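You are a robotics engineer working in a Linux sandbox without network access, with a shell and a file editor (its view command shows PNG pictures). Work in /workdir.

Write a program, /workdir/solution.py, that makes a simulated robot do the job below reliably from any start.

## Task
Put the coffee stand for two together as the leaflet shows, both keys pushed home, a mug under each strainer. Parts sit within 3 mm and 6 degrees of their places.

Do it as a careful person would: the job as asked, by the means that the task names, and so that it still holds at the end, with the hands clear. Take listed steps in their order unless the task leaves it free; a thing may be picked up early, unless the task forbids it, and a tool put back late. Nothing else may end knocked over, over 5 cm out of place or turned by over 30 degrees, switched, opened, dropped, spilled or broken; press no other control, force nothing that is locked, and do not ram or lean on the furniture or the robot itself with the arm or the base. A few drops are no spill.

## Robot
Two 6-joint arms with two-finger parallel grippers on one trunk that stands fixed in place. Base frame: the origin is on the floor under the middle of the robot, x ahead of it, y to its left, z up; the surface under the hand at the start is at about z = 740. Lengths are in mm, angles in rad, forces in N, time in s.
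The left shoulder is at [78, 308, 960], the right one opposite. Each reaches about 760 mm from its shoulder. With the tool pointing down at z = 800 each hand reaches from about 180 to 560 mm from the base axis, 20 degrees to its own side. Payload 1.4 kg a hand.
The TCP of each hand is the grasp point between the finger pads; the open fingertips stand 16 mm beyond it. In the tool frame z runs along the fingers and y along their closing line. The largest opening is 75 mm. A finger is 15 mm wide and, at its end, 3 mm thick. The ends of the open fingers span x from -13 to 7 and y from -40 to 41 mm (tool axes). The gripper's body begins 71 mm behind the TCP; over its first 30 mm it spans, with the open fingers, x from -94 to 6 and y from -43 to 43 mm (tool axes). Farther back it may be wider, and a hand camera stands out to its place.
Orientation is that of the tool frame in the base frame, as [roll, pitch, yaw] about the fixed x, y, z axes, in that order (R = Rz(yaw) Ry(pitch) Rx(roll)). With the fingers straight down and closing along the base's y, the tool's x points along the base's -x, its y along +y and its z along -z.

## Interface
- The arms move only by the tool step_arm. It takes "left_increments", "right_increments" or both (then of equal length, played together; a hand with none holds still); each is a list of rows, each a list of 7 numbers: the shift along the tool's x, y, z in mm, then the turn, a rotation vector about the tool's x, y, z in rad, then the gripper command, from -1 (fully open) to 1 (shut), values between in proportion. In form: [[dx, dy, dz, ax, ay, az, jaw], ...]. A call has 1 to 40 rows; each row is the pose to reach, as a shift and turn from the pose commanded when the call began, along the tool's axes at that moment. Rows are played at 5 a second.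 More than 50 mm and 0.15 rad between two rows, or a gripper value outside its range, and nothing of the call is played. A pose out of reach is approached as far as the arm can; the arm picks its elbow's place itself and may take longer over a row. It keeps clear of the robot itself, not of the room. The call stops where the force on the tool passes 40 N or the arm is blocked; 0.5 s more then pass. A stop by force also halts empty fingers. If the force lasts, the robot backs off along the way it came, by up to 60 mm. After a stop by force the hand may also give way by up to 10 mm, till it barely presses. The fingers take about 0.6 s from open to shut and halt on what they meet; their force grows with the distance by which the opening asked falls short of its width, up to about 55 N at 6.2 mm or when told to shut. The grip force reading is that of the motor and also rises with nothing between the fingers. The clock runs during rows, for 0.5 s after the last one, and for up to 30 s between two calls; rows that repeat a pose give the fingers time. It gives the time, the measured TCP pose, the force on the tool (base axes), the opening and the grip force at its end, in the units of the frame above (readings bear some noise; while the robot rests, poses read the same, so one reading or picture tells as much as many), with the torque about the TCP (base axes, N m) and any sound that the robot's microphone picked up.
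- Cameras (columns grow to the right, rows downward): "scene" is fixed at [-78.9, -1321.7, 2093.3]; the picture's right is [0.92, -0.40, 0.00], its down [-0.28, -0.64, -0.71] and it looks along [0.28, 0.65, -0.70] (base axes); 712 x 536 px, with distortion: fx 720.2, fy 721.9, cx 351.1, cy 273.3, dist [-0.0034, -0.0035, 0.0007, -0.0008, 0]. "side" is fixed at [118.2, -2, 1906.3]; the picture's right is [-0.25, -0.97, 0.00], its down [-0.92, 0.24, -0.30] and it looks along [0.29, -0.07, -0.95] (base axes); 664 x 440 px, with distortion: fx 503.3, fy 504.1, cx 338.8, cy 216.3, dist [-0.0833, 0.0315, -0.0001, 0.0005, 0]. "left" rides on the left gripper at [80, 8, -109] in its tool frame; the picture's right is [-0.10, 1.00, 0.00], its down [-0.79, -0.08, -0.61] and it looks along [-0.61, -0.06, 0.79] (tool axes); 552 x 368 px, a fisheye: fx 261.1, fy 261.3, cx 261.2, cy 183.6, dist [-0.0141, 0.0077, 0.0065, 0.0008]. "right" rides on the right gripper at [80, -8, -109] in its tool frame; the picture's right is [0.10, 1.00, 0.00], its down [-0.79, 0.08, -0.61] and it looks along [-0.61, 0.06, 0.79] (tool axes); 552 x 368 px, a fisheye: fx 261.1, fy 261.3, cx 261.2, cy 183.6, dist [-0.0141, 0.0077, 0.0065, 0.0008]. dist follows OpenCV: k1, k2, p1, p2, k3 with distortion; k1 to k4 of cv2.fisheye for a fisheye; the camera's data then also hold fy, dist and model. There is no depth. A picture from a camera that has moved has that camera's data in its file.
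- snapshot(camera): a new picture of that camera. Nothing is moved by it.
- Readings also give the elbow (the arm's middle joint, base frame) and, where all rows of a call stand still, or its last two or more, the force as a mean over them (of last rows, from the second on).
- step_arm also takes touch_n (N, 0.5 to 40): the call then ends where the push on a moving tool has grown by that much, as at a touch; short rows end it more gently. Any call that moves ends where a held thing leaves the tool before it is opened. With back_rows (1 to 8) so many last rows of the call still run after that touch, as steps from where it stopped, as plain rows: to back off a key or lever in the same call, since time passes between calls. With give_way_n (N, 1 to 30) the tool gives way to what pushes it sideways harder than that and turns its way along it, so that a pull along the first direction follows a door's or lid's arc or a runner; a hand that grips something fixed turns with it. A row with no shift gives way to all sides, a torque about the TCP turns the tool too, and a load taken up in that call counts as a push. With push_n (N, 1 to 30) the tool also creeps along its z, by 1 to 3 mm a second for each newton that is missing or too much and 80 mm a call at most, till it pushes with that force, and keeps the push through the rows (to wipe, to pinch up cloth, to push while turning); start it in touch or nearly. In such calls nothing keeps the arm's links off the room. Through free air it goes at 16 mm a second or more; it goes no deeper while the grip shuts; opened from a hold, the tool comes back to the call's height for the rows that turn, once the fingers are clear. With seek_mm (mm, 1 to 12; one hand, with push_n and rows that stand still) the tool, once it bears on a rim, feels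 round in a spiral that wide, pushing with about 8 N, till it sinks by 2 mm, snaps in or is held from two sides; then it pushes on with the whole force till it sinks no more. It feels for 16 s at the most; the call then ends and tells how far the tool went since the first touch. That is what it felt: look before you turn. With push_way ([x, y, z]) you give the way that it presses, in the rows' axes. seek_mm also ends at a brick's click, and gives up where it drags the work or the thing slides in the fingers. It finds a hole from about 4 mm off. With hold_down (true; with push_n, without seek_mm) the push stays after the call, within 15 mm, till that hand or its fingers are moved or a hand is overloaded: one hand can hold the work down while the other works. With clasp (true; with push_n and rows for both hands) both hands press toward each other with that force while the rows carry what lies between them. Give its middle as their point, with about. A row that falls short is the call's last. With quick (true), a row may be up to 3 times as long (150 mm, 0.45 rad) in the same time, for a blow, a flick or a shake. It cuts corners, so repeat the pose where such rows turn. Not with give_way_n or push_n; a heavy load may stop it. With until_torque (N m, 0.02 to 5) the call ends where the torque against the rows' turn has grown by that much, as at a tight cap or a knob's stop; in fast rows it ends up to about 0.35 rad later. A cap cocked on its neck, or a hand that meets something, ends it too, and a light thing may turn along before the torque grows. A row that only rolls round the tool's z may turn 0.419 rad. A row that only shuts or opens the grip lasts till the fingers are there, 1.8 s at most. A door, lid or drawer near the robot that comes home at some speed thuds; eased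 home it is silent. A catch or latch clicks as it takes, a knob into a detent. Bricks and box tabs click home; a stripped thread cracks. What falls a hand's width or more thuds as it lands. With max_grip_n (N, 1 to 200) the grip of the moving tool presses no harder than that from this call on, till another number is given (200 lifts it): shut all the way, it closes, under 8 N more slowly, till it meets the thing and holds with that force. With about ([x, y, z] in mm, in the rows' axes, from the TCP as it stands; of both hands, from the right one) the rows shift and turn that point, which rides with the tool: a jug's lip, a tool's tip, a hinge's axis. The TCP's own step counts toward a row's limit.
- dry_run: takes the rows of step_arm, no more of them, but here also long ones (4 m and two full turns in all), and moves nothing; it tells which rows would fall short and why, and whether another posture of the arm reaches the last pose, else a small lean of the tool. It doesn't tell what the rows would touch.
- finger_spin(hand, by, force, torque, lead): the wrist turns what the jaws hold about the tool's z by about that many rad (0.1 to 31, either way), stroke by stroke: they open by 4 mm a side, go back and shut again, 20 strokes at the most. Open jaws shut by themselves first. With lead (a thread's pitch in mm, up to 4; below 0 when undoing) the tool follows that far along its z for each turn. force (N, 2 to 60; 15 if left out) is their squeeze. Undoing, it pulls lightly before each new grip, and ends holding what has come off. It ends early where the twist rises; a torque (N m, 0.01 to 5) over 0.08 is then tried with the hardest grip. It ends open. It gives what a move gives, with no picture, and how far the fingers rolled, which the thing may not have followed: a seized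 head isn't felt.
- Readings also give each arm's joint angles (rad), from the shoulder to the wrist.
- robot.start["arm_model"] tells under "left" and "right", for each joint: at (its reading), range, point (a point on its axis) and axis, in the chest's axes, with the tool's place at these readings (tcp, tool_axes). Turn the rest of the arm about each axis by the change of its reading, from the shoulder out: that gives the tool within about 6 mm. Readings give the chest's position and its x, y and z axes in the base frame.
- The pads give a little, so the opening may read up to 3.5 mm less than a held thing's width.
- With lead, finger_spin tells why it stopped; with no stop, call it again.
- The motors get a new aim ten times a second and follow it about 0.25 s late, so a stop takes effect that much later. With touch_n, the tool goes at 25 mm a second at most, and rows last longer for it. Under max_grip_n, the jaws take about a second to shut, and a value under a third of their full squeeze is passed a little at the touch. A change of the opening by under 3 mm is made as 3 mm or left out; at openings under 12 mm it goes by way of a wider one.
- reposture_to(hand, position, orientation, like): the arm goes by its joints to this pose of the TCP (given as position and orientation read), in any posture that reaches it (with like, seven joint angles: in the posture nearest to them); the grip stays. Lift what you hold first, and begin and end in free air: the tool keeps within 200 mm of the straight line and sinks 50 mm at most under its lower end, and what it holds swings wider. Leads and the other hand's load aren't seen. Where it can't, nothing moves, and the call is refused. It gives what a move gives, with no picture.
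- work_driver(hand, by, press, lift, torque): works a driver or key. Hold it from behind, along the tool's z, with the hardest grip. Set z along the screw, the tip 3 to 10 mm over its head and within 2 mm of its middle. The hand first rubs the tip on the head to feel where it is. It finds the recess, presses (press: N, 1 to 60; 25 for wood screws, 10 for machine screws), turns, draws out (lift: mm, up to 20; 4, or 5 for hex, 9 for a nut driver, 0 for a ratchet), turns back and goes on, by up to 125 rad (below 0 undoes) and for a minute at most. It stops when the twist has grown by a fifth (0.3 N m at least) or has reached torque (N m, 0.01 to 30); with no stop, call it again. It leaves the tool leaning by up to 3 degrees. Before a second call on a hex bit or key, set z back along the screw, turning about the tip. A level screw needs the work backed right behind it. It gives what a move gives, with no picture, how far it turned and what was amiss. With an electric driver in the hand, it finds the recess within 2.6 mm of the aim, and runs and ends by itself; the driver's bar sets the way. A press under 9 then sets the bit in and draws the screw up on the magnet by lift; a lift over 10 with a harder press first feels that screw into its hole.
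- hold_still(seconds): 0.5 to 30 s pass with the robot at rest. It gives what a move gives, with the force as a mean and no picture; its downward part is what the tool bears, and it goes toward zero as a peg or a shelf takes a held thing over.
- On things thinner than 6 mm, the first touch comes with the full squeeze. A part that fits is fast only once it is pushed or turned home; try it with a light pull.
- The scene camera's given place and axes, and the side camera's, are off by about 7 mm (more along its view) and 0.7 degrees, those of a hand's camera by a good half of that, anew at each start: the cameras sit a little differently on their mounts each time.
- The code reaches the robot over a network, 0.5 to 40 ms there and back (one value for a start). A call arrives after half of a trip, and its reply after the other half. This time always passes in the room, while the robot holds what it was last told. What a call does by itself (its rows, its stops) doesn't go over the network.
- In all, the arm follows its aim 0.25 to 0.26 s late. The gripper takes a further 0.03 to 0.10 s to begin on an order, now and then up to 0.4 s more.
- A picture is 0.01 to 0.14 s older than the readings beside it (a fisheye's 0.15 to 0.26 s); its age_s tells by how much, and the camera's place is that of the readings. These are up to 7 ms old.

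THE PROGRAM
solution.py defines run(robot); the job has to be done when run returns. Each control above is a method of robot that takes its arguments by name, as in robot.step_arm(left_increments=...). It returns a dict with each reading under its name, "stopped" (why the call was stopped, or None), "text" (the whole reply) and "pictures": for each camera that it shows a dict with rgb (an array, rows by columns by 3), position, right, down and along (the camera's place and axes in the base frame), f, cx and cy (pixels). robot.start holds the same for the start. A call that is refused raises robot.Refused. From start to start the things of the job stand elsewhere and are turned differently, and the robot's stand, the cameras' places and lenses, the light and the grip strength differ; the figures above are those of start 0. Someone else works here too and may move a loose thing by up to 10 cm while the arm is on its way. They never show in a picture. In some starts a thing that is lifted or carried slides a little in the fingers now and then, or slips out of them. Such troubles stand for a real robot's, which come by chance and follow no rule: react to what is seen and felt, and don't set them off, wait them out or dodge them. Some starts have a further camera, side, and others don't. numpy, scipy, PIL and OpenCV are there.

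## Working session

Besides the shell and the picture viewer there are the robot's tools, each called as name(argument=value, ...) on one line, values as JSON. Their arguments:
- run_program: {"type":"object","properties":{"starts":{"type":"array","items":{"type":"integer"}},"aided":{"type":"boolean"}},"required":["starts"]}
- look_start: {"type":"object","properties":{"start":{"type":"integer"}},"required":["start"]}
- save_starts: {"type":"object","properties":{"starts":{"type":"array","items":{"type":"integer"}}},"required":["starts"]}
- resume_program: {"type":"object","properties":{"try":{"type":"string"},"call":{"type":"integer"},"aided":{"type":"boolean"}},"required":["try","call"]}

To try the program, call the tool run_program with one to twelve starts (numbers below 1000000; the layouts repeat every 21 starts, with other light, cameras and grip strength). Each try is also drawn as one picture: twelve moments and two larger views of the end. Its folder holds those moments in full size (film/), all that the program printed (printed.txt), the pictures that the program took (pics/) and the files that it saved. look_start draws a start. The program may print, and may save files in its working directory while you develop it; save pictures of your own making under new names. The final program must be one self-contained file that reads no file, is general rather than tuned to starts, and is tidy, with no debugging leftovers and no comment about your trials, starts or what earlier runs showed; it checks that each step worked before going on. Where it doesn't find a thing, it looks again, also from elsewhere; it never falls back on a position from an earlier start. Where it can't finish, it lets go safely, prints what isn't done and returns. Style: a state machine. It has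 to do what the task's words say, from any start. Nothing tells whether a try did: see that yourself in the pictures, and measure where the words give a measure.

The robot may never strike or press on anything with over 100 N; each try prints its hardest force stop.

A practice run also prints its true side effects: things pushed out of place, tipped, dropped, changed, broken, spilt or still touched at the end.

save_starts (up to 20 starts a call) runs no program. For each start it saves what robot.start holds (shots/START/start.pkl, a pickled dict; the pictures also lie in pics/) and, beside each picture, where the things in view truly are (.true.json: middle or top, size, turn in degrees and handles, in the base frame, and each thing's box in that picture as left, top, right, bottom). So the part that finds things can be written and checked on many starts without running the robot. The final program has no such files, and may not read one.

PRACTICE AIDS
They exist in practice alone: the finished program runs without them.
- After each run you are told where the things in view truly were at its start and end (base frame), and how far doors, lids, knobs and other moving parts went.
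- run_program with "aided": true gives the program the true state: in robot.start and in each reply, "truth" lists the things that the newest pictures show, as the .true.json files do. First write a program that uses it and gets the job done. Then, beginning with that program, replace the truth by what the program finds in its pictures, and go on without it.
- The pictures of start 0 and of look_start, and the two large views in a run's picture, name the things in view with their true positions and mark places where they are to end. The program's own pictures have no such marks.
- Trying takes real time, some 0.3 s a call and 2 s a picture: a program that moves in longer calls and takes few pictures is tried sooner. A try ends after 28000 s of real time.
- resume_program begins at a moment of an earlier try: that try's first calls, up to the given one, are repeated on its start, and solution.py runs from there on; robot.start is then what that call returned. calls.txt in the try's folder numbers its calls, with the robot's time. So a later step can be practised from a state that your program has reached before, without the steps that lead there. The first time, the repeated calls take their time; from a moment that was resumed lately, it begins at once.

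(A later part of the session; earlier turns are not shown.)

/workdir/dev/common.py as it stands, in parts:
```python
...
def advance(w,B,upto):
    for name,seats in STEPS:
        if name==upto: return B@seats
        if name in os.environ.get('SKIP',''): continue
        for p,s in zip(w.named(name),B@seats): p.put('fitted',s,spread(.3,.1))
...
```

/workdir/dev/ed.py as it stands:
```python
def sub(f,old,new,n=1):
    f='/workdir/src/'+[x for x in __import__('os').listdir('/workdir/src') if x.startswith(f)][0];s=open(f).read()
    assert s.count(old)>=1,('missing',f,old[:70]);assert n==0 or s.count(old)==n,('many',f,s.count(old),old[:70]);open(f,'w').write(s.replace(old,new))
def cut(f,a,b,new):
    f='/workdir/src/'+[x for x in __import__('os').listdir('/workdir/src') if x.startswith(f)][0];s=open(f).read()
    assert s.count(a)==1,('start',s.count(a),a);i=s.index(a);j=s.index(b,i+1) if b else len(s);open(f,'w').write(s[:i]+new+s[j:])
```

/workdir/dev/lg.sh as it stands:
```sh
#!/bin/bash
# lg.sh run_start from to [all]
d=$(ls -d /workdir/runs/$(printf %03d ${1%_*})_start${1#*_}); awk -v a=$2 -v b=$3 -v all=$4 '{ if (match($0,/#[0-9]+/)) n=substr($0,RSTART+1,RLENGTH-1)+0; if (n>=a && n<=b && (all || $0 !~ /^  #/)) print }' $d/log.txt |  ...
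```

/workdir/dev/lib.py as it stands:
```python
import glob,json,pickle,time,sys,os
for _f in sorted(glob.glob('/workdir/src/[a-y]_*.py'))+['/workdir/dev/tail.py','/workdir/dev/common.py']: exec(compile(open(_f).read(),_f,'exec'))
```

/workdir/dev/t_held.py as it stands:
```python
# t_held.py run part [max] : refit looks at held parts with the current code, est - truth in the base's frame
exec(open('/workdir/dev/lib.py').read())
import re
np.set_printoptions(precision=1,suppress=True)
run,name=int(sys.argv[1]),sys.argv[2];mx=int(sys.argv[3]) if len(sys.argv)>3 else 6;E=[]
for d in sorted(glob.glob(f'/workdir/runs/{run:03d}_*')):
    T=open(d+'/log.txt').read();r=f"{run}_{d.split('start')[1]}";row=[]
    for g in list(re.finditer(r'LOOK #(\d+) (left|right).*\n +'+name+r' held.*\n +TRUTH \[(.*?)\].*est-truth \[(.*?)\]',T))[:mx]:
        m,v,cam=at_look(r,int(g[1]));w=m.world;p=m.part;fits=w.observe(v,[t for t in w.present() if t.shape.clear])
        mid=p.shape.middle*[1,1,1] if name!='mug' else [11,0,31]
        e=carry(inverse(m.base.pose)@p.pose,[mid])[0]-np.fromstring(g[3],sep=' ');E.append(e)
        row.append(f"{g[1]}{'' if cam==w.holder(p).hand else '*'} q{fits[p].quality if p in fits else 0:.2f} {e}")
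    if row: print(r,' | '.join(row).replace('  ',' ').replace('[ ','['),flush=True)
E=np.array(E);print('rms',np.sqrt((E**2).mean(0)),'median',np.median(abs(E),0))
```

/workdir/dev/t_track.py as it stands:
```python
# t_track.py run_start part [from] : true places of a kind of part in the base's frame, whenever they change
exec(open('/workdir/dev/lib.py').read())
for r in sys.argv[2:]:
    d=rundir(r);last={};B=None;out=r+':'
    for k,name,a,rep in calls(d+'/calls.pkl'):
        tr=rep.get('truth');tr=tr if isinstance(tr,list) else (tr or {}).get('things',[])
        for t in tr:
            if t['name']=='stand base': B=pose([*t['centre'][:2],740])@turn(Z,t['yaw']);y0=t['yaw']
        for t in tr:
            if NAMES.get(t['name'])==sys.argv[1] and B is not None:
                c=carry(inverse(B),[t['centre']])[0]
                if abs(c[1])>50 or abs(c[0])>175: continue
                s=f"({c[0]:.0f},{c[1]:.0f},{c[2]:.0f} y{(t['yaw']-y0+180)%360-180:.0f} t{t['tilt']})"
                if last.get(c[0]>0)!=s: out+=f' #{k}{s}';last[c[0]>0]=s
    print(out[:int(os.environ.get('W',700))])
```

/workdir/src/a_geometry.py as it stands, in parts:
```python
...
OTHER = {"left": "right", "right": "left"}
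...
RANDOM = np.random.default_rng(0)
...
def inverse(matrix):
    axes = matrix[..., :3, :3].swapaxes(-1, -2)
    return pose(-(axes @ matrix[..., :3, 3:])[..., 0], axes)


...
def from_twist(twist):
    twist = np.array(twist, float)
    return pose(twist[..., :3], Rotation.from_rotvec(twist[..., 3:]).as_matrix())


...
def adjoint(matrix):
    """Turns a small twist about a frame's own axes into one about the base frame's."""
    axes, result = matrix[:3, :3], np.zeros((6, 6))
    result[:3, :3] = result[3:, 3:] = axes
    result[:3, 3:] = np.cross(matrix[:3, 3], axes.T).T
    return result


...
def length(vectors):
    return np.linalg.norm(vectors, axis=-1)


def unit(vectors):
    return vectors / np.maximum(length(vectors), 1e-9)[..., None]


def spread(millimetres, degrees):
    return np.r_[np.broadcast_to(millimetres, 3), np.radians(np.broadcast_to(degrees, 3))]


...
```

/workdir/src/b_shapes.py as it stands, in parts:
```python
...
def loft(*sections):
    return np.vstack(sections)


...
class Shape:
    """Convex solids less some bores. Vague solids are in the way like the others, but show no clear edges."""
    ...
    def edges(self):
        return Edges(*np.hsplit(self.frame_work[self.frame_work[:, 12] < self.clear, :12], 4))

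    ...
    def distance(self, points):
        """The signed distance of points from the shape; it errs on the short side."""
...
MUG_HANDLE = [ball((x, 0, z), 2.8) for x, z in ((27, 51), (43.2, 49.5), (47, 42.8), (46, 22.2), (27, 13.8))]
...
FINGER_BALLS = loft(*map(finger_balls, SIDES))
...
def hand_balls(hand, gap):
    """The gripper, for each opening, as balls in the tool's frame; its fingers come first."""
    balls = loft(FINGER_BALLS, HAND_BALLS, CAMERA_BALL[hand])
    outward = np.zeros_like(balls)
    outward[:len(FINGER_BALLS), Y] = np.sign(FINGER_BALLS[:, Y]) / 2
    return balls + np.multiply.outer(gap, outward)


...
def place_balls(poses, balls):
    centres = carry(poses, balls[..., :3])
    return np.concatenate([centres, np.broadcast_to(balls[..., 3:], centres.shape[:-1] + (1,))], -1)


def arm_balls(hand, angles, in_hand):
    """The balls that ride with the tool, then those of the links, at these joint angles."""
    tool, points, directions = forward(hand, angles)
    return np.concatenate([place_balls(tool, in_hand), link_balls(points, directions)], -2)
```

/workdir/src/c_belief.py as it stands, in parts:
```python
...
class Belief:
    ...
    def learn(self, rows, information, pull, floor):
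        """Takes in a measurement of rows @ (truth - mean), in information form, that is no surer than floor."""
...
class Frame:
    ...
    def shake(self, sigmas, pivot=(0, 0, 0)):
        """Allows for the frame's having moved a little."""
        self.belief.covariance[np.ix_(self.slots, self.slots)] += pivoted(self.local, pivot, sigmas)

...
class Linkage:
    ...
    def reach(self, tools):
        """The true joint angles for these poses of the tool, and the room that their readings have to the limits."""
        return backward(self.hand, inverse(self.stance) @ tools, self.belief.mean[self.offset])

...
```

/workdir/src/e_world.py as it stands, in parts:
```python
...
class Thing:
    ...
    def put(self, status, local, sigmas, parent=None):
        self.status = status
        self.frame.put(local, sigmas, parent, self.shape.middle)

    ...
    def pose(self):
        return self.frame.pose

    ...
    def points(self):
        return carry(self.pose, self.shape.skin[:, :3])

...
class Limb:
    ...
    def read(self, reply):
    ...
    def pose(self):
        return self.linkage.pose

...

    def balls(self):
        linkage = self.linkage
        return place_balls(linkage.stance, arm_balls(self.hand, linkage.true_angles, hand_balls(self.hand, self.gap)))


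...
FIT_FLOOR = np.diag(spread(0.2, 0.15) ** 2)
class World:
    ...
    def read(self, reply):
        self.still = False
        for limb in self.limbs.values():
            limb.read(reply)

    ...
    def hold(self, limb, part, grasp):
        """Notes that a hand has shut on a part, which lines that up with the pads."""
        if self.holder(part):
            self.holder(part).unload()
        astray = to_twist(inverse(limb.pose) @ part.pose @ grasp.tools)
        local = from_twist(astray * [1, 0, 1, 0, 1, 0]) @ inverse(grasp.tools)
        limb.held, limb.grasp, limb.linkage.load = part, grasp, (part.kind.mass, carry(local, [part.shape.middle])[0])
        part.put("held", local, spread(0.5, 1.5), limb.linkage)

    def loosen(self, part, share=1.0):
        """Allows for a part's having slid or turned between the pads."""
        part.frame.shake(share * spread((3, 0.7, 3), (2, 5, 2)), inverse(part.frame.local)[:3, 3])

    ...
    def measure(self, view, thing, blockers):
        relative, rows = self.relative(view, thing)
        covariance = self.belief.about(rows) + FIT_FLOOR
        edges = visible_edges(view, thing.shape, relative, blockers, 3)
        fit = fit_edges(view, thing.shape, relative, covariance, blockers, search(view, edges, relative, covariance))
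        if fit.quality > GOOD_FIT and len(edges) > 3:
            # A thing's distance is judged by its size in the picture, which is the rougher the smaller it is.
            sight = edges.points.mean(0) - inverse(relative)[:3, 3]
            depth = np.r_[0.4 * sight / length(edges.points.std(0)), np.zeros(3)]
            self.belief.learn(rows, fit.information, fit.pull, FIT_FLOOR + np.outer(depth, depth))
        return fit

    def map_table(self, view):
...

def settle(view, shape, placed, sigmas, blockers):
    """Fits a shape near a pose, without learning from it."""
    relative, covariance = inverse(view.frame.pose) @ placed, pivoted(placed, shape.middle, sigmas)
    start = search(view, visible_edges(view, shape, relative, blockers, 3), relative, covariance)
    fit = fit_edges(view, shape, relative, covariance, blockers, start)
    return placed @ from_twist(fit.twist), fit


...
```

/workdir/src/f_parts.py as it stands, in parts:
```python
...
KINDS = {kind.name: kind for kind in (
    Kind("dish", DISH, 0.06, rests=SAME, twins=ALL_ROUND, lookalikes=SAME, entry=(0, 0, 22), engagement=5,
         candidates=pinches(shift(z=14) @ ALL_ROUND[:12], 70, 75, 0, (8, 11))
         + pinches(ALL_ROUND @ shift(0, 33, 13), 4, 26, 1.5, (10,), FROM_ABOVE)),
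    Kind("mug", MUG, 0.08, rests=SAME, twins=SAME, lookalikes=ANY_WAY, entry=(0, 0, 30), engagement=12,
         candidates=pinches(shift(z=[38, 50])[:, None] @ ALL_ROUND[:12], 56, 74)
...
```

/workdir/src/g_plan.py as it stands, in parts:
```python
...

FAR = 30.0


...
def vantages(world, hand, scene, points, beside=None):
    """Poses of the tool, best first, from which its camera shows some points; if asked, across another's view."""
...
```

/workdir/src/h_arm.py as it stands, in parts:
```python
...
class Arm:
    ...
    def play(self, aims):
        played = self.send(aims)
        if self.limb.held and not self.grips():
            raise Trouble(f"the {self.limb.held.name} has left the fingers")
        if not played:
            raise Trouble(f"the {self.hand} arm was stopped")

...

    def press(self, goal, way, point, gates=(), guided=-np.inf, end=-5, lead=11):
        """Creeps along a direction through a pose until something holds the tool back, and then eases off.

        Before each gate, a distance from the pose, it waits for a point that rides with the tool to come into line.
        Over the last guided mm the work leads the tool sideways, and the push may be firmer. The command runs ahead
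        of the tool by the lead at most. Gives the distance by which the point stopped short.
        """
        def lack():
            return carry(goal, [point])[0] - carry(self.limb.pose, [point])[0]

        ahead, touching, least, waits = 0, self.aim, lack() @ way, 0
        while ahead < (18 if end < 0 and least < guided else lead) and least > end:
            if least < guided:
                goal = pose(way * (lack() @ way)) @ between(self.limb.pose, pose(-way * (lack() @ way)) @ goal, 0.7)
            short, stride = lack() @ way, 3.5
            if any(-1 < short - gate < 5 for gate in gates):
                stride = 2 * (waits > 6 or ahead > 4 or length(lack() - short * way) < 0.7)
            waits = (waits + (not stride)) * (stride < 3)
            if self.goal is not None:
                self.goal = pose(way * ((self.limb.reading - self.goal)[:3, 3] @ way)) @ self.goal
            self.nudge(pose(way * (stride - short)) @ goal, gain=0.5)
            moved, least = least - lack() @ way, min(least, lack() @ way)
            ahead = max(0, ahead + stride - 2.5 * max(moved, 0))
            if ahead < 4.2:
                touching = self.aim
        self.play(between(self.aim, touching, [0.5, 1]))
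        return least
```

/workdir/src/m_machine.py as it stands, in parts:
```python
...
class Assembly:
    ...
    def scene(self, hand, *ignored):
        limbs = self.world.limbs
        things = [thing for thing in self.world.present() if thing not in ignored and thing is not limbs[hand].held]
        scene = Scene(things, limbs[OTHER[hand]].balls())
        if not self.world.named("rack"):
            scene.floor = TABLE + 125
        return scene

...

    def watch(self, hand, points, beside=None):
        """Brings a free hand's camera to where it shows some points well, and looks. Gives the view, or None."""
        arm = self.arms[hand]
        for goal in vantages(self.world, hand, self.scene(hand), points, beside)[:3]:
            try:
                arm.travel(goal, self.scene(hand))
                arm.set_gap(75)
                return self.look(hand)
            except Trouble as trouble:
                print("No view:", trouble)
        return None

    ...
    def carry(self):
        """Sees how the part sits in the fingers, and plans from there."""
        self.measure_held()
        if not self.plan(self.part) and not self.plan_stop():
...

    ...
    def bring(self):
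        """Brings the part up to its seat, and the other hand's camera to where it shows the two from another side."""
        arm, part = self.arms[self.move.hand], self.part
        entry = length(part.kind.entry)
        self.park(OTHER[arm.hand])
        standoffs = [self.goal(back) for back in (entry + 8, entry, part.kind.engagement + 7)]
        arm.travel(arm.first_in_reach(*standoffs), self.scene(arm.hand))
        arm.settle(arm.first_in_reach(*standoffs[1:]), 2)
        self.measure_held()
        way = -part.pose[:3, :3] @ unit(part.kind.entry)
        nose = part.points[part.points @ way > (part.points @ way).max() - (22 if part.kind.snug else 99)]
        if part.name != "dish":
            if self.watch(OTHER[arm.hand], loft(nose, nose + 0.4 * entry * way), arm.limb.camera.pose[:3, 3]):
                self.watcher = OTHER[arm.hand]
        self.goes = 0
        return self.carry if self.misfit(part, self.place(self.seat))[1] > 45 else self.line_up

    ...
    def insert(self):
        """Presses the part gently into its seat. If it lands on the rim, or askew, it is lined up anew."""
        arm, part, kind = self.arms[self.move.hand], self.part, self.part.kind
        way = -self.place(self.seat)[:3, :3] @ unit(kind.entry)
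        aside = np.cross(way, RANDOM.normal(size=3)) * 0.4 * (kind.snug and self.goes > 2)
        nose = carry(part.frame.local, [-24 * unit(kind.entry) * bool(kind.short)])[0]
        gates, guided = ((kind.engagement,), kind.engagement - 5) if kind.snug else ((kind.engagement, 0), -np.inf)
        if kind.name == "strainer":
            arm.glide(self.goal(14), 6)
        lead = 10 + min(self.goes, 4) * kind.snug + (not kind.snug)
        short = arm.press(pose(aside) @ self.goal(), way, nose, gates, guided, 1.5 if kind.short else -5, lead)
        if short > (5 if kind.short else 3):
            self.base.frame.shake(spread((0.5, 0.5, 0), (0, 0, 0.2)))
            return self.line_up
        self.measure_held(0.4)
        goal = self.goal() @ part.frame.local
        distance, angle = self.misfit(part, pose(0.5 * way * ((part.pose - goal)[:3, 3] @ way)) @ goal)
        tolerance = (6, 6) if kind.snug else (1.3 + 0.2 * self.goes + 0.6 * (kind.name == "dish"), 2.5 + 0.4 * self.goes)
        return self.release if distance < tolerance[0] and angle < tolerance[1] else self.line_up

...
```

```bash
cd /workdir; cat src/d_view.py | sed -n 200,250p; cat dev/common.py | head -40; cat dev/t_bias.py
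```

```text
    directions = view.direction(view.project(edges, relative)[1])
    weights = np.where(facing(edges, relative)[0], 1, 0.5)
    rounds = [(9, 1.2, int(min(8000, 20 * stray ** 2)))] * bool(stray > 5)
    for reach, width, count in rounds + [(5, min(1.2, 5 / stray), 900), (3, min(0.6, 2 / stray), 600)]:
        draws = seeds[np.arange(count) % len(seeds)] + RANDOM.normal(size=(count, 6)) * width
        pixels = view.pixels(carry(relative @ from_twist(draws @ scale.T), edges.points))
        found = np.where(view.shows(pixels), view.pick(view.edge_map(reach), directions, pixels), 0.2)
        scores = found @ weights / weights.sum() - 0.003 * (draws ** 2).sum(1)
        seeds = draws[np.argsort(-scores)[:30]]
    return scale @ seeds[0]


@dataclass
class Fit:
    """The likeliest twist of a thing, what the edges alone say of it, and how well and at how many points they fit."""
    twist: np.ndarray
    information: np.ndarray
    pull: np.ndarray
    quality: float
    points: int


def fit_edges(view, shape, relative, covariance, blockers, twist):
    """Draws a shape's edges onto the picture's, by Gauss-Newton steps from a twist. Its outline may swell a bit."""
    prior = np.linalg.inv(covariance + np.diag(spread(0.05, 0.02) ** 2))
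    blur = 0.3 * view.focus[0] / max(60, length(carry(relative, [shape.middle])[0]))
    for step, sigma in enumerate(np.hypot((2.5, 1.8, 1.3, 1.0, 1.0), blur)):
        placed = relative @ from_twist(twist)
        if step in (0, 3):
            edges = visible_edges(view, shape, placed, blockers, 3)
            silhouette = facing(edges, placed)[0]
        if len(edges) < 8:
            return Fit(twist, np.zeros((6, 6)), np.zeros(6), 0, len(edges))
        pixels, normals, _ = view.project(edges, placed)
        offsets, found = view.nearest_edges(pixels, normals, sigma)
        weights = found * np.where(silhouette, 1, 0.5) / sigma ** 2
        rows = np.c_[np.einsum("ni,nij->nj", normals, pixel_rates(view, edges.points, placed)), silhouette]
        normal, pull = rows.T @ (rows * weights[:, None]), rows.T @ (weights * offsets)
        swell = normal[:6, 6] / (normal[6, 6] + 1 / (0.3 ** 2 + 2 * blur ** 2))
        information, pull = normal[:6, :6] - np.outer(swell, normal[6, :6]), pull[:6] - swell * pull[6]
        pull = pull + information @ twist
        twist = np.linalg.solve(information + prior, pull)
    return Fit(twist, information, pull, np.average(found, weights=np.where(silhouette, 1, 0.3)), len(edges))


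def sightings(view, shape, rests, area, unexplained):
    """The likeliest poses, well apart, of a shape that rests in one of these ways within an area of the plan."""
    likeness = view.likeness[shape.colour] * unexplained
    stride = 1 + (shape.radius > 100) + (shape.radius > 200)
    too_wide, poses = np.ones([int(np.median(np.ptp(shape.solids[0], axis=0)) / CELL) + 5] * 2), []
    for rest in rests:
import glob,json,pickle,time,sys,os
np.set_printoptions(precision=2, suppress=True, linewidth=170)
NAMES={'stand base':'base','top board':'board','wooden key':'key','painted crest':'crest','drip dish':'dish','blue enamel mug':'mug','strainer cone':'strainer','stand post':'post'}
SH=dict(base=BASE,board=BOARD,key=KEY,crest=CREST,dish=DISH,mug=MUG,strainer=STRAINER,post=POST)
def truthpose(t):
    k=NAMES[t['name']];c=np.array(t['centre'],float);R=turn(Z,t['yaw'])
    if k=='post' and t['tilt']>45: R=R@turn(Y,-90);return k,pose(c)@R@shift(z=-117)
    p=(pose(c)@R@pose(-np.array({'mug':[11,0,0],'strainer':[0,-22,0]}.get(k,[0,0,0]))));p[2,3]=t['foot_top_z'][0]
    return k,p
def truth(i):
    th={}
    for f in glob.glob(f'/workdir/shots/{i}/pics/*.true.json'):
        for t in json.load(open(f))['things']: th[(t['name'],tuple(t['centre']))]=t
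    out=[truthpose(t) for k,t in sorted(th.items()) if k[0] in NAMES]
    if 'base' not in dict(out):
        c=dict(out)['crest'];out.append(('base',c@shift(-85,-380,-4)@turn(Z,-90)))
    return out
def bright(rgb,sc=2): return cv2.resize(np.ascontiguousarray((255*(rgb/230).clip(0,1)**.7).astype('uint8')[...,::-1]),None,fx=sc,fy=sc,interpolation=cv2.INTER_CUBIC)
def overlay(world,view,fits,sc=2,things=None):
    im=bright(view.rgb,sc);bl=world.blockers(view.frame);C=inverse(view.frame.pose)
    for t in things or fits:
        e=visible_edges(view,t.shape,C@t.pose,bl(t),3);u=view.pixels(carry(C@t.pose,e.points));f=fits.get(t);col=(255,255,0) if f is None else (0,255,0) if f.quality>GOOD_FIT else (255,0,255)
        for a in u: cv2.circle(im,tuple(np.round(((a+.5)*sc-.5)*16).astype(int)),7,col,-1,cv2.LINE_AA,4)
        if f and len(u): cv2.putText(im,f'{f.quality:.2f}',tuple((u.mean(0)*sc).astype(int)),0,.45,(0,255,255),1)
    return im
def sheet(ims,cols,f='/workdir/tmp/a.png'):
    ims=[cv2.resize(i,ims[0].shape[1::-1]) for i in ims]
    while len(ims)%cols: ims.append(ims[0]*0)
    cv2.imwrite(f,np.vstack([np.hstack(ims[i:i+cols]) for i in range(0,len(ims),cols)]))
def deg(t): return np.r_[t[:3],np.degrees(t[3:])]
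def true_world(i):
    w,B=_true_world(i);fill(w.used,loft(*[t.points for t in w.present()]),1);return w,B
def _true_world(i):
    s=pickle.load(open(f'/workdir/shots/{i}/start.pkl','rb'));w=World(s);tr=truth(i);B=dict(tr)['base']
    def add(k,sh,M,st='loose'): t=w.add(k,sh);t.put(st,M,spread(.3,.1));return t
    for k,M in tr: add(k,SH[k],M,'fixed' if k=='base' else 'loose')
    add('battens',BATTENS,B,'fixed');add('leaflet',LEAFLET,B@shift(0,250,5),'fixed')
    a,b=[t.pose for t in w.named('strainer')];add('rack',RACK,pose((a[:3,3]+b[:3,3])/2-[0,0,27],a[:3,:3]),'fixed')
    add('holder',HOLDER,dict(tr)['crest']@shift(z=-4),'fixed')
    q=carry(inverse(B),np.c_[PLAN.reshape(-1,2),np.zeros(PLAN.size//2)]);w.table=((abs(q[:,0])<700)&(q[:,1]>-350)&(q[:,1]<500)).reshape(PLAN.shape[:2]).astype('uint8')
# t_bias.py run part : free fit of a held part by own camera; error along the line of sight against truth
exec(open('/workdir/dev/lib.py').read())
import re
run,name=int(sys.argv[1]),sys.argv[2]
def mk(r,rb,bead,h0=0):
    return Shape("blue", [loft(circle(rb, h0), circle(r, 60)), loft(*map(circle, (bead-.3, bead, bead-.4, bead-1.3), (59.8, 60.6, 61.4, 62))),*map(loft, MUG_HANDLE, MUG_HANDLE[1:])],[Bore(circle(25, 62), (0, 0, -59), through=False)])
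V=[mk(28,28,28.4),mk(27.5,27.5,28),mk(27.5,26.8,28.2),mk(27,27,28),mk(27.6,27.6,28.4,1)] if name=='mug' else [SH[name]]
E=[]
for d in sorted(glob.glob(f'/workdir/runs/{run:03d}_*')):
    T=open(d+'/log.txt').read();r=f"{run}_{d.split('start')[1]}"
    for g in list(re.finditer(r'LOOK #(\d+) (left|right).*\n +'+name+r' held.*\n +TRUTH \[(.*?)\].*est-truth \[(.*?)\]',T))[1:12:2]:
        m,v,cam=at_look(r,int(g[1]));w=m.world;p=m.part;w.observe(v,[t for t in w.present() if t.shape.clear and t is not p]);row=[]
        mid=p.shape.middle if name!='mug' else [11,0,31]
        for sh in V:
            P,f=settle(v,sh,p.pose,spread(3,2),w.blockers(v.frame)(p));c=carry(P,[mid])[0]
            e=c-carry(m.base.pose,[np.fromstring(g[3],sep=' ')])[0];s=unit(c-v.frame.pose[:3,3]);row+=[e@s,f.quality]
        E.append([cam==w.holder(p).hand]+row)
E=np.array(E)
for own in (1,0):
    e=E[E[:,0]==own,1:];print(own,len(e),'mean',e.mean(0),'sd',e.std(0)[::2])
```

```bash
cd /workdir; export OMP_NUM_THREADS=1; cp -r src src_bak4; cat > tmp/e.py <<'EOF'
exec(open('/workdir/dev/ed.py').read())
sub('e','''            # A thing's distance is judged by its size in the picture, which is the rougher the smaller it is.
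            sight = edges.points.mean(0) - inverse(relative)[:3, 3]
            depth = np.r_[0.4 * sight / length(edges.points.std(0)), np.zeros(3)]
            self.belief.learn(rows, fit.information, fit.pull, FIT_FLOOR + np.outer(depth, depth))
        return fit
''','''            self.belief.learn(rows, fit.information, fit.pull, roughness(edges.points, inverse(relative)[:3, 3]))
        return fit
''')
sub('e','''def settle(view, shape''','''def roughness(points, eye):
    """The covariance that a fit of these edge points has at best. A small thing's distance and turn show poorly."""
    middle, scatter = points.mean(0), np.cov(points.T) + np.eye(3)
    depth = 0.4 * (middle - eye) / np.sqrt(np.trace(scatter))
    floor, change = FIT_FLOOR.copy(), adjoint(pose(middle))
    floor[:3, :3] += np.outer(depth, depth)
    floor[3:, 3:] += 0.3 ** 2 * np.linalg.inv(np.trace(scatter) * np.eye(3) - scatter)
    return change @ floor @ change.T


def settle(view, shape''')
sub('e','''        part.put("held", local, spread(0.5, 1.5), limb.linkage)''','''        part.put("held", local, spread(0.5, 0.8 if part.kind.snug else 1.5), limb.linkage)''')
sub('e','''        """Allows for a part's having slid or turned between the pads."""
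        part.frame.shake(share * spread((3, 0.7, 3), (2, 5, 2)), inverse(part.frame.local)[:3, 3])''','''        """Allows for a part's having slid or turned between the pads, which leave flat faces little room to tilt."""
        tilt = 0.6 if part.kind.snug else 2
        part.frame.shake(share * spread((3, 0.7, 3), (tilt, 5, tilt)), inverse(part.frame.local)[:3, 3])''')
sub('e','''    def balls(self):
        linkage = self.linkage
        return place_balls(linkage.stance, arm_balls(self.hand, linkage.true_angles, hand_balls(self.hand, self.gap)))
''','''    def balls(self, tool=None, margin=0):
        """The arm as balls, where it is or with its tool at a pose, and with a margin round all but the fingers."""
        angles = self.linkage.true_angles if tool is None else self.linkage.reach(tool)[0]
        balls = place_balls(self.linkage.stance, arm_balls(self.hand, angles, hand_balls(self.hand, self.gap)))
        balls[len(FINGER_BALLS):, 3] += margin
        return balls
''')
sub('m','''limbs[OTHER[hand]].balls())''','''limbs[OTHER[hand]].balls(margin=ARM_MARGIN))''')
sub('g','''FAR = 30.0
''','''FAR, ARM_MARGIN = 30.0, 20.0
''')
sub('m','''    def watch(self, hand, points, beside=None):
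        """Brings a free hand's camera to where it shows some points well, and looks. Gives the view, or None."""
        arm = self.arms[hand]
        for goal in vantages(self.world, hand, self.scene(hand), points, beside)[:3]:''','''    def watch(self, hand, points, beside=None, reserved=()):
        """Brings a free hand's camera to where it shows some points well, and looks. Gives the view, or None.

        It leaves room for the other arm to take its tool to the reserved poses.
        """
        arm, scene = self.arms[hand], self.scene(hand)
        scene.balls = loft(scene.balls, *[self.world.limbs[OTHER[hand]].balls(tool, ARM_MARGIN) for tool in reserved])
        for goal in vantages(self.world, hand, scene, points, beside)[:3]:''')
sub('m','''            if self.watch(OTHER[arm.hand], loft(nose, nose + 0.4 * entry * way), arm.limb.camera.pose[:3, 3]):''','''            points, reserved = loft(nose, nose + 0.4 * entry * way), (self.goal(), self.goal(entry / 2))
            if self.watch(OTHER[arm.hand], points, arm.limb.camera.pose[:3, 3], reserved):''')
sub('h','''    def press(self, goal, way, point, gates=(), guided=-np.inf, end=-5, lead=11):''','''    def rock(self, way, point, degrees):
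        """Turns the tool about a line along a way through a point, and takes it round a small circle across that."""
        hinge, first = pose(carry(self.limb.reading, [point])[0]), unit(np.cross(way, RANDOM.normal(size=3)))
        turned = hinge @ from_twist(np.r_[0, 0, 0, way * np.radians(degrees)]) @ inverse(hinge) @ self.aim
        circle = np.array([first, np.cross(way, first), -first, np.cross(first, way), first, 0 * way])
        self.play(pose(2.5 * circle) @ turned)

    def press(self, goal, way, point, gates=(), guided=-np.inf, end=-5, lead=11, rocking=0):''')
sub('h','''        of the tool by the lead at most. Gives the distance by which the point stopped short.
''','''        of the tool by the lead at most. Held up before that, the tool rocks to and fro by ever more steps of so many
        degrees. Gives the distance by which the point stopped short.
''')
sub('h','''        ahead, touching, least, waits = 0, self.aim, lack() @ way, 0
''','''        def advance(stride):
            moved = max(0, least - lack() @ way)
            return least - moved, max(0, ahead + stride - 2.5 * moved)

        ahead, touching, least, waits = 0, self.aim, lack() @ way, 0
        turns = [rocking * steps for steps in (-4, 3, -2, 1, 0) if rocking]
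''')
sub('h','''            moved, least = least - lack() @ way, min(least, lack() @ way)
            ahead = max(0, ahead + stride - 2.5 * max(moved, 0))
''','''            least, ahead = advance(stride)
            while turns and ahead >= lead and least > guided:
                self.rock(way, point, turns.pop())
                least, ahead = advance(0) if least - lack() @ way > 1 else (least, ahead)
                goal = pose(way * (lack() @ way)) @ self.limb.pose
''')
sub('m','''        aside = np.cross(way, RANDOM.normal(size=3)) * 0.4 * (kind.snug and self.goes > 2)''','''        aside = np.cross(way, RANDOM.normal(size=3)) * 0.6 * (kind.snug and self.goes > 2)''')
sub('m','''        short = arm.press(pose(aside) @ self.goal(), way, nose, gates, guided, 1.5 if kind.short else -5, lead)''','''        end, rocking = 1.5 if kind.short else -5, kind.snug * (0.3 if kind.name == "board" else 1.3)
        short = arm.press(pose(aside) @ self.goal(), way, nose, gates, guided, end, lead, rocking)''')
EOF
python3 tmp/e.py; python3 dev/t_held.py 17 post 8 | cut -c1-260 | tail -12
```

```text
17_0 877 q0.67 [-2.4 0.2 0.9] | 880 q0.66 [-0.2 0.3 2.1] | 919 q0.75 [0.2 -0.6 0.2] | 924 q0.86 [1.1 0.2 0.1] | 928* q0.45 [1.  0.2 -0.2] | 932 q0.87 [1.4 0.2 0.2] | 933* q0.49 [-0.2 -0.1 0.4] | 951 q0.81 [0.7 0.1 1.2]
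17_14 611 q0.68 [-0.2 0.9 -2. ] | 616 q0.84 [3.9 1. 2.6] | 619* q0.77 [0.5 1.1 0. ] | 623 q0.67 [1.2 0. 0.5] | 624* q0.76 [0.3 0.1 0.7] | 644 q0.67 [0.9 0. 0.2] | 645* q0.74 [0.3 0.1 0.2] | 676 q0.75 [-0.4 1.6 -1.1]
17_15 450 q0.62 [-0.1 0.8 -1.8] | 453 q0.64 [-0.8 1.8 -1.2] | 494 q0.69 [0.1 -0.1 -0. ] | 499 q0.83 [2. 0.2 0.2] | 503* q0.63 [0.2 0.3 0.4] | 508 q0.74 [0.1 0.4 -0.4] | 509* q0.60 [-0.1 0.5 -0.4] | 528 q0.79 [1.6 0.2 -0.6]
17_20 419 q0.65 [-0.2 0.1 -1.2] | 422 q0.57 [-0.4 -1. -1.3] | 465 q0.70 [-0.5 -1.2 -0.2] | 469 q0.80 [3.2 -0.2 -0.4] | 472* q0.46 [0.7 -0.  0.3] | 480 q0.79 [3.4 0.2 0.1] | 481* q0.49 [0.6 0.1 -0.4] | 506 q0.78 [2.1 -0.4 -0.7]
17_3 745 q0.69 [-0.3 0.3 -1.7] | 749 q0.60 [-2.  0.3 -1.6] | 788 q0.70 [0.6 2. -2.1] | 793 q0.78 [1.7 0.8 -0.7] | 797* q0.75 [-0.3 -0.2 0.6] | 803 q0.74 [0.5 0.3 -0.4] | 804* q0.77 [-0.4 0.2 -0.3] | 823 q0.76 [2.1 -0.9 -0.3]
17_5 927 q0.74 [-1.3 -1.6 -1.1] | 932 q0.85 [0.9 -0.7 -2.8] | 936* q0.68 [-0.2 -0.3 0.2] | 940 q0.78 [1.9 -0.6 0.6] | 941* q0.63 [0.5 -0.4 0.5] | 967 q0.74 [2. 0.1 0.2] | 968* q0.57 [0.4 0.4 0.2] | 999 q0.55 [-0.2 0.2 -0.7]
17_7 527 q0.71 [0.5 0.3 -2.3] | 533 q0.78 [2.9 -0.  0.4] | 536* q0.69 [1.5 0.2 0.8] | 541 q0.73 [1.5 -0.  0.6] | 542* q0.72 [0.9 0.1 0.7] | 562 q0.71 [0.7 1. -0.4] | 563* q0.76 [0.5 0.2 0.5] | 593 q0.70 [-0.4 1.2 -1.3]
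17_8 372 q0.71 [-0.  3.4 -2.3] | 378 q0.87 [3.2 0.1 0. ] | 382* q0.69 [0.3 0.7 0.2] | 386 q0.76 [1.2 0.5 0.1] | 387* q0.70 [0.2 0.7 0.2] | 411 q0.70 [1.1 0.3 -0.3] | 412* q0.68 [0.3 0.6 -0.4] | 442 q0.62 [-0. -1. -0.2]
17_9 521 q0.44 [-0.4 -0.5 13.8] | 526* q0.51 [-0.5 -0.9 0.6] | 527 q0.57 [-0.1 0.  0.9] | 534 q0.79 [1.8 0.8 0.6] | 538* q0.74 [-0.3 1.1 0.5] | 542 q0.76 [-0.3 0.8 0.7] | 543* q0.70 [-0.2 0.5 0.4] | 569 q0.78 [1.2 0.7 -0.7]
rms [1.3 0.8 1.9] median [0.5 0.3 0.5]
```

```bash
cd /workdir; export OMP_NUM_THREADS=1; grep -n "STATE\|TROUBLE\|PLAN" runs/017_start8/log.txt | sed -n 1,45p | cut -c1-150; python3 dev/t_track.py mug 17_8 | head -30
```

```text
1:STATE #0 t=0 real=0 survey 
20:STATE #18 t=46 real=80 locate 
44:STATE #41 t=91 real=134 choose 
47:PLAN dish 9.9s right w70 tcp[ 0.4  1.4 25. ] z[ 0.  0. -1.] > seat [ 442.9 -306.2  768.8] cost 2.2
48:STATE #43 t=94 real=148 fetch dish
66:STATE #58 t=113 real=166 carry dish
71:PLAN dish 0.0s right w70 tcp[ 0.7  1.9 25.9] z[-0.    0.02 -1.  ] > seat [ 442.9 -306.2  768.8] cost 1.2
72:STATE #60 t=114 real=168 bring dish
80:STATE #65 t=122 real=180 line_up dish
84:STATE #68 t=125 real=184 insert dish
108:STATE #89 t=140 real=209 release dish
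116:STATE #96 t=146 real=216 check dish
127:STATE #102 t=155 real=225 choose dish
132:PLAN dish 3.1s right w70 tcp[ 3.8 -6.5 22.2] z[-0.29  0.5  -0.82] > stop [ 234. -628.  740.] cost 6.9
133:STATE #104 t=158 real=232 fetch dish
153:STATE #121 t=176 real=250 carry dish
158:PLAN dish 2.2s right w70 tcp[ 2.8 -4.6 21.7] z[-0.29  0.49 -0.82] > stop [ 246. -646.  740.] cost 5.9
159:STATE #123 t=177 real=255 set_down dish
189:PLAN dish 0.7s right w70 tcp[-1.5  0.  25. ] z[ 0.  0. -1.] > seat [ 442.1 -193.7  768.8] cost 2.3
190:STATE #148 t=204 real=294 fetch dish
209:STATE #164 t=221 real=311 carry dish
214:PLAN dish 0.1s right w70 tcp[-2.1 -0.  23.8] z[-0.02 -0.01 -1.  ] > seat [ 442.1 -193.8  768.9] cost 1.6
215:STATE #166 t=222 real=313 bring dish
224:STATE #172 t=234 real=334 line_up dish
228:STATE #175 t=238 real=338 insert dish
253:STATE #197 t=253 real=366 release dish
261:STATE #204 t=259 real=372 check dish
272:STATE #210 t=268 real=383 choose dish
277:PLAN mug 18.6s right w56 tcp[-0.7  1.3 50. ] z[-0.  0. -1.] > seat [ 441.8 -193.6  772.7] cost 1.9
278:STATE #212 t=272 real=407 fetch mug
296:STATE #227 t=297 real=428 carry mug
301:PLAN mug 0.0s right w56 tcp[-1.1  2.1 50.3] z[ 0.01 -0.01 -1.  ] > seat [ 441.9 -193.7  772.7] cost 1.0
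302:STATE #229 t=298 real=431 bring mug
316:STATE #238 t=316 real=457 line_up mug
326:STATE #243 t=320 real=466 insert mug
350:STATE #262 t=334 real=489 release mug
358:STATE #269 t=342 real=495 check mug
370:STATE #276 t=354 real=507 choose mug
376:PLAN mug 0.2s right w56 tcp[ 0.7 -1.3 38.4] z[ 0.13 -0.22 -0.97] > seat [ 441.7 -305.9  772.7] cost 2.1
377:STATE #279 t=360 real=513 fetch mug
398:STATE #297 t=379 real=530 carry mug
403:PLAN mug 0.0s right w56 tcp[ 0.8 -1.1 37.6] z[ 0.14 -0.22 -0.96] > seat [ 441.6 -305.9  772.7] cost 1.0
404:STATE #299 t=380 real=533 bring mug
418:STATE #308 t=398 real=558 line_up mug
428:STATE #313 t=401 real=566 insert mug
17_8: #231(-56,-13,100 y-99 t0) #232(-57,-12,94 y-99 t0) #239(-57,-11,88 y-100 t1) #240(-57,-11,80 y-100 t0) #244(-58,-11,78 y-101 t0) #245(-58,-12,75 y-101 t0) #246(-58,-11,75 y-101 t0) #247(-58,-11,74 y-101 t0) #248(-58,-12,72 y-101 t0) #249(-58,-12,68 y-101 t0) #250(-58,-11,64 y-101 t0) #251(-58,-11,63 y-101 t0) #258(-58,-11,63 y-101 t1) #263(-58,-11,63 y-101 t0) #301(58,-10,99 y-91 t1) #302(57,-10,94 y-91 t1) #309(57,-11,88 y-91 t0) #310(55,-12,81 y-91 t0) #314(55,-12,76 y-91 t1) #315(56,-11,75 y-91 t1) #317(56,-11,75 y-90 t1) #318(56,-11,72 y-91 t1) #319(56,-11,71 y-91 t1) #320(56,-12,67 y-91 t1) #322(56,-13,66 y-91 t0) #323(56,-11,65 y-91 t0) #324(56,-10,64 y-91 t1) #325(56,-11,63 y-91
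```

```bash
cd /workdir; export OMP_NUM_THREADS=1; W=170 dev/lg.sh 17_8 210 280 | grep -v "^STATE\|PLAN" | head -50; python3 dev/zoom.py 4 380 17_8:217,220,229,234,238,243,270,276:mug
```

```text
LOOK #210 right 3.0s boa:0.68/480 bas:0.78/331 mug:0.70/178 dis:0.68/150 dis:0.69/93 mug:0.72/82 lea:0.78/73 str:0.69/37 pos:0.73/26 | 
 dish fitted in base [-55.6 0.9 27.6 0.8 -0.2 179.7] sd [0.3 0.28 0.33 0.41 0.41 1.63]
 TRUTH [-56. 1. 36.] yaw 48.0 tilt 0 est-truth [0.5 -0.1 -0.4] base [445.0, -250.0] -90.0
LOOK #212 side 2.3s boa:0.72/296 bas:0.83/200 pos:0.72/118 pos:0.59/118 lea:0.94/111 str:0.85/68 str:0.82/71 mug:0.75/52 mug:0.76/43 dis:0.92/41 dis:0.92/40 cre:0.82/33 k
 dish fitted in base [-55.6 1. 27.6 0.8 -0.2 179.7] sd [0.28 0.26 0.33 0.41 0.41 1.62]
 TRUTH [-56. 1. 36.] yaw 48.0 tilt 0 est-truth [0.5 -0.1 -0.4] base [445.0, -250.0] -90.0
LOOK #215 right 2.3s bas:0.53/313 boa:0.75/297 mug:0.79/222 dis:0.81/114 dis:0.71/64 lea:0.58/36 | 
 mug loose in base [39.1 -181.9 1.4 -0.4 0.2 85.] sd [0.23 0.36 0.27 0.11 0.13 0.15]
 TRUTH [40. -170. 31.] yaw 85.0 tilt 0 est-truth [-0. -1.1 1.6] base [445.0, -250.0] -90.0
LOOK #229 right 2.8s boa:0.75/304 bas:0.50/281 mug:0.73/251 dis:0.81/119 dis:0.76/79 lea:0.59/26 | 
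 mug held in base [38.8 -180.2 25.3 0.3 1.1 85.3] sd [0.69 0.83 1.24 0.27 0.26 1.81] off grasp [0.9 0.1 -0.3 0.1 -0.9 0.3]
 TRUTH [42. -169. 56.] yaw 76.0 tilt 1 est-truth [-1.8 -0.3 0.5] base [445.0, -250.0] -90.0
LOOK #234 right 3.9s boa:0.62/336 mug:0.86/249 bas:0.76/200 pos:0.71/155 dis:0.77/88 pos:0.70/84 dis:0.82/83 lea:0.87/57 cre:0.82/62 | 
 mug held in base [-55.9 -0.8 63.8 -0.3 0.1 -89.7] sd [0.6 0.77 1.21 0.24 0.24 1.83] off grasp [0.8 -0.1 -0.1 -0.1 -0.7 0.7]
 TRUTH [-57. -12. 94.] yaw -99.0 tilt 0 est-truth [1.2 0.6 1.1] base [445.0, -250.0] -90.0
LOOK #238 left 2.7s bas:0.71/282 boa:0.69/200 pos:0.76/186 mug:0.77/132 dis:0.69/123 lea:0.32/34 mug:0.80/16 | 
 mug held in base [-56. -0.9 63.9 -0.2 -0.1 -88.5] sd [0.27 0.39 0.32 0.22 0.21 1.19] off grasp [0.8 -0.1 0. 0. -0.7 1.9]
 TRUTH [-57. -12. 94.] yaw -99.0 tilt 0 est-truth [1.3 0.5 1.2] base [445.0, -250.0] -90.0
LOOK #242 right 3.1s boa:0.65/356 mug:0.85/251 bas:0.75/209 dis:0.75/101 pos:0.63/94 dis:0.80/90 lea:0.88/54 | 
 mug held in base [-56.1 0.1 49.8 -0. 0.1 -89.8] sd [0.43 0.56 0.83 0.23 0.23 1.23] off grasp [0.8 -0. -0.1 -0.2 -0.6 1.7]
 TRUTH [-57. -11. 80.] yaw -100.0 tilt 0 est-truth [1. 0.5 1.] base [445.0, -250.0] -90.0
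LOOK #243 left 2.9s bas:0.69/264 boa:0.65/203 pos:0.76/187 mug:0.75/164 dis:0.63/78 lea:0.33/32 | 
 mug held in base [-56. 0.3 50. -0. 0.2 -89.4] sd [0.24 0.33 0.27 0.2 0.2 0.95] off grasp [0.6 -0. 0.2 -0.2 -0.6 2.1]
 TRUTH [-57. -11. 80.] yaw -100.0 tilt 0 est-truth [1.2 0.5 1.2] base [445.0, -250.0] -90.0
LOOK #261 right 2.8s boa:0.67/367 mug:0.84/237 bas:0.72/246 dis:0.69/104 dis:0.82/99 pos:0.67/91 lea:0.84/47 | 
 mug held in base [-56.2 0.5 32.6 0.6 0.2 -90.] sd [0.43 0.57 0.82 0.24 0.24 1.11] off grasp [0.6 -0. 0.1 -0.2 -0.8 1.9]
 TRUTH [-58. -11. 63.] yaw -101.0 tilt 1 est-truth [1.6 0.5 0.8] base [445.0, -250.0] -90.0
LOOK #262 left 3.3s bas:0.69/253 boa:0.66/202 pos:0.76/188 mug:0.76/130 dis:0.70/75 lea:0.32/32 mug:0.76/25 str:0.69/19 | 
 mug held in base [-56.1 0.5 32.8 0.8 0.2 -90.2] sd [0.25 0.33 0.28 0.21 0.21 0.91] off grasp [0.6 -0.1 0.2 -0.2 -0.9 1.8]
 TRUTH [-58. -11. 63.] yaw -101.0 tilt 1 est-truth [1.6 0.5 0.9] base [445.0, -250.0] -90.0
LOOK #271 right 1.8s boa:0.64/318 bas:0.71/244 mug:0.73/222 pos:0.63/114 dis:0.83/69 dis:0.82/73 lea:0.87/66 pos:0.52/39 | 
 mug fitted in base [-56.8 0.4 32.5 0.2 0.3 -91.3] sd [0.51 0.56 1.11 0.3 0.31 0.51]
 TRUTH [-58. -11. 63.] yaw -101.0 tilt 0 est-truth [1. 0.6 0.7] base [445.0, -250.0] -90.0
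LOOK #276 right 2.2s boa:0.72/267 bas:0.56/245 mug:0.64/200 pos:0.56/195 lea:0.54/163 pos:0.60/76 dis:0.67/78 | 
 mug fitted in base [-56.4 0.2 32.4 0.2 -0.1 -92.1] sd [0.33 0.29 0.33 0.23 0.24 0.31]
 TRUTH [-58. -11. 63.] yaw -101.0 tilt 0 est-truth [1.1 0.5 0.6] base [445.0, -250.0] -90.0
LOOK #279 side 1.5s boa:0.71/297 bas:0.82/198 pos:0.72/117 pos:0.59/118 lea:0.94/111 str:0.86/70 str:0.83/71 mug:0.70/68 mug:0.78/45 dis:0.94/39 cre:0.80/34 key:0.86/27 d
 mug fitted in base [-56.4 0.3 32.4 0.2 -0.1 -92.2] sd [0.31 0.27 0.32 0.22 0.24 0.31]
 TRUTH [-58. -11. 63.] yaw -101.0 tilt 0 est-truth [1.1 0.6 0.7] base [445.0, -250.0] -90.0Traceback (most recent call last):
  File "/workdir/dev/zoom.py", line 7, in <module>
    m,v,cam=at_look(r,int(n));w=m.world
            ~~~~~~~^^^^^^^^^^
  File "/workdir/dev/common.py", line 73, in at_look
    d=rundir(run);m,cam=load_state(next(f for f in (f'{d}/ck/look{n:04d}.pkl',f'{d}/ck/look{n+1:04d}.pkl') if os.path.exists(f)));pic=pickle.load(open(f'{d}/ck/pic{n:04d}.pkl','rb'))
                                   ~~~~^^^^^^^^^^^^^^^^^^^^^^^^^^^^^^^^^^^^^^^^^^^^^^^^^^^^^^^^^^^^^^^^^^^^^^^^^^^^^^^^^^^^^^^^^
StopIteration
```

```bash
cd /workdir; export OMP_NUM_THREADS=1; python3 dev/zoom.py 4 380 17_8:215,229,234,238,243,271,276,279:mug
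```

```text
(no output)
```

View /workdir/tmp/a.png

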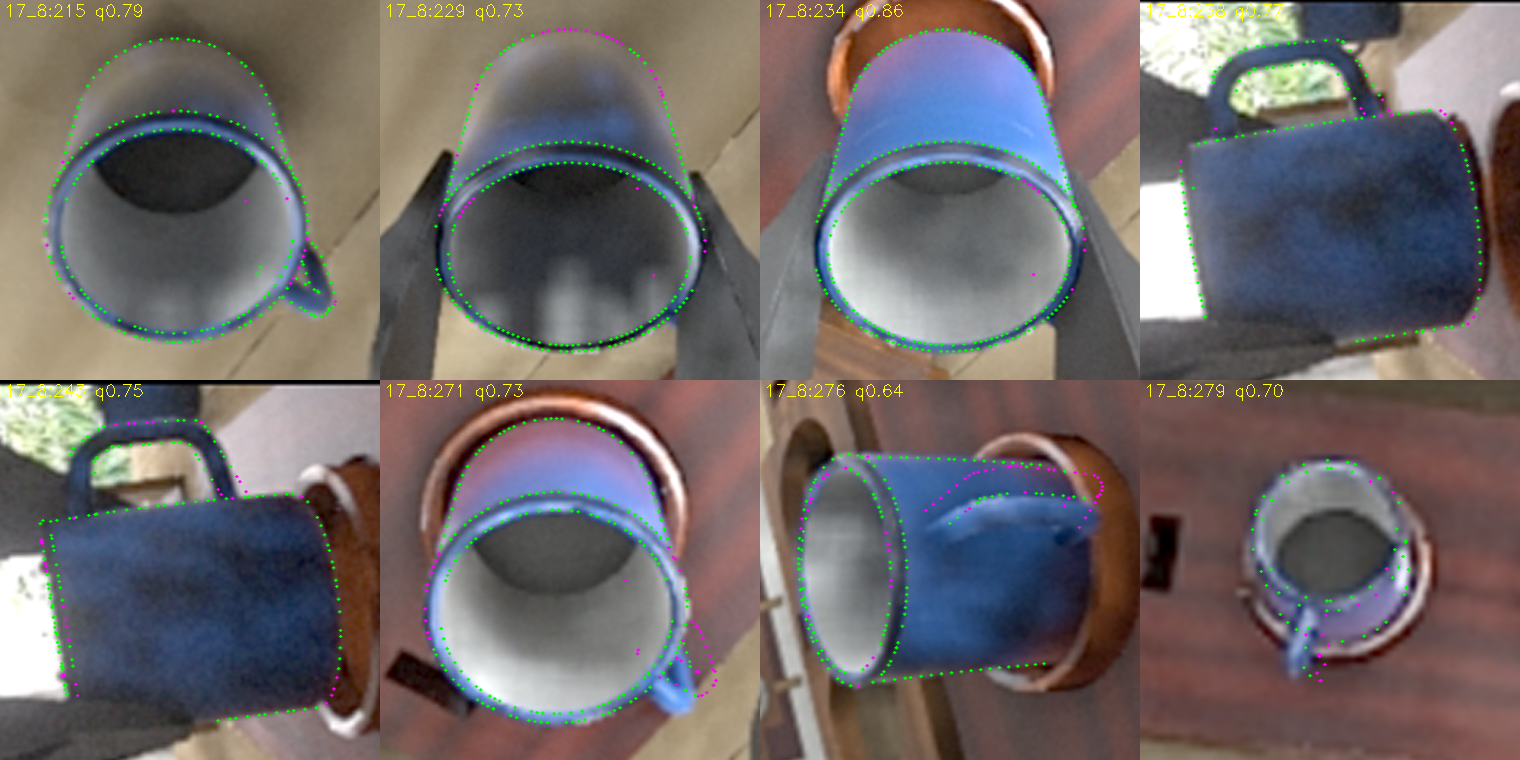

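```bash
cd /workdir; export OMP_NUM_THREADS=1; grep -n "FINGER\|def hand_balls\|def arm_balls\|PALM" -A1 src/b_shapes.py | head -70; cat > tmp/t.py <<'EOF'
exec(open('/workdir/dev/lib.py').read())
g=KINDS['mug'].grasps
H=Shape('blue',[*map(loft, MUG_HANDLE, MUG_HANDLE[1:])])
b=place_balls(g.tools,hand_balls('left',g.widths));room=(H.distance(b[...,:3])-b[...,3]).min(1)
ang=np.degrees(np.arccos(abs(g.tools[:,0,1])))
for w in (56,4):
  for a in np.unique(ang.round()):
    s=(ang.round()==a)&(g.widths==w)
    if s.any(): print(w,a,s.sum(),np.percentile(room[s],[0,10,50,100]))
for k,K in KINDS.items():
    g=K.grasps;b=place_balls(g.tools,hand_balls('left',g.widths));room=(K.shape.distance(b[...,:3])-b[...,3]).min(1)
    print(k,[(w,(g.widths==w).sum(),np.percentile(room[g.widths==w],[0,10,50,100])) for w in np.unique(g.widths)])
EOF
python3 tmp/t.py
```

```text
209:FINGER = np.array([[15.9, -5.1, 5.5, 0.5, 3.3], [9, -9.5, 6.3, 0.1, 4.2], [0, -18.8, 5.9, 0.5, 5.7],
210-                   [-18, -32.8, 7, 1.1, 9.1], [-38, -50.6, 6.9, 2.3, 18], [-50, -70, 7, 3, 22.7],
--
212:FINGERS = [Shape("grey", [loft(*[box(row[1:3], side * row[3:], row[:1]) for row in FINGER[k:k + 2]])
213:                          for k in range(len(FINGER) - 1)]) for side in SIDES]
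214:PALM = Shape("grey", [box((-94, 8), (-50, 50), (-95, -57))])
215-
--
226:        low, high, thick = (np.interp(-z, -FINGER[:, 0], FINGER[:, k]) for k in (1, 2, 4))
227-        radius, low, high = thick / 2, min(low, -7), max(high, 7)
--
232:FINGER_BALLS = loft(*map(finger_balls, SIDES))
233-HAND_BALLS = loft(
--
239:def hand_balls(hand, gap):
240-    """The gripper, for each opening, as balls in the tool's frame; its fingers come first."""
241:    balls = loft(FINGER_BALLS, HAND_BALLS, CAMERA_BALL[hand])
242-    outward = np.zeros_like(balls)
243:    outward[:len(FINGER_BALLS), Y] = np.sign(FINGER_BALLS[:, Y]) / 2
244-    return balls + np.multiply.outer(gap, outward)
--
261:def arm_balls(hand, angles, in_hand):
262-    """The balls that ride with the tool, then those of the links, at these joint angles."""
56 30.0 294 [-2.69 -1.75  1.65  8.1 ]
56 45.0 428 [-5.93 -2.97  7.49 13.31]
56 60.0 564 [ 1.74  2.19 13.51 20.1 ]
56 75.0 564 [12.24 12.81 20.28 26.57]
56 90.0 282 [12.5  19.06 27.17 32.43]
4 0.0 22 [42.66 42.82 43.12 43.52]
4 15.0 48 [-0.79 40.41 41.16 42.26]
4 30.0 88 [ 0.59  1.58 21.34 40.61]
4 45.0 88 [ 5.24  6.72 21.44 38.31]
4 60.0 88 [ 9.16 11.37 22.26 34.33]
4 75.0 88 [14.61 17.06 22.37 29.7 ]
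4 90.0 44 [19.32 21.46 24.18 24.92]
dish [(np.float64(4.0), np.int64(240), array([-1.2 , -1.2 , -0.42, -0.24])), (np.float64(70.0), np.int64(3456), array([-0.1 , -0.02,  0.06,  0.4 ]))]
mug [(np.float64(4.0), np.int64(466), array([-3.36, -3.13, -2.47, -0.6 ])), (np.float64(56.0), np.int64(2132), array([-5.93, -0.34,  0.33,  0.45]))]
post [(np.float64(18.0), np.int64(510), array([-0., -0., -0., -0.])), (np.float64(50.0), np.int64(1320), array([-0., -0.,  0.,  0.]))]
board [(np.float64(18.0), np.int64(648), array([-4.86, -2.74, -1.76, -0.72])), (np.float64(40.0), np.int64(176), array([-4.86, -2.31, -1.02,  0.25])), (np.float64(65.0), np.int64(216), array([-2.49, -2.23, -1.6 , -0.72]))]
key [(np.float64(8.0), np.int64(288), array([-5.  , -5.  , -0.47, -0.  ])), (np.float64(18.0), np.int64(576), array([-0., -0., -0., -0.])), (np.float64(24.0), np.int64(366), array([-3.67, -2.25, -1.37,  0.05])), (np.float64(48.0), np.int64(288), array([-0.,  0.,  0.,  0.]))]
crest [(np.float64(8.0), np.int64(1282), array([-0., -0., -0., -0.]))]
strainer [(np.float64(12.0), np.int64(1628), array([-8.  , -0.02,  0.06,  0.65]))]
```

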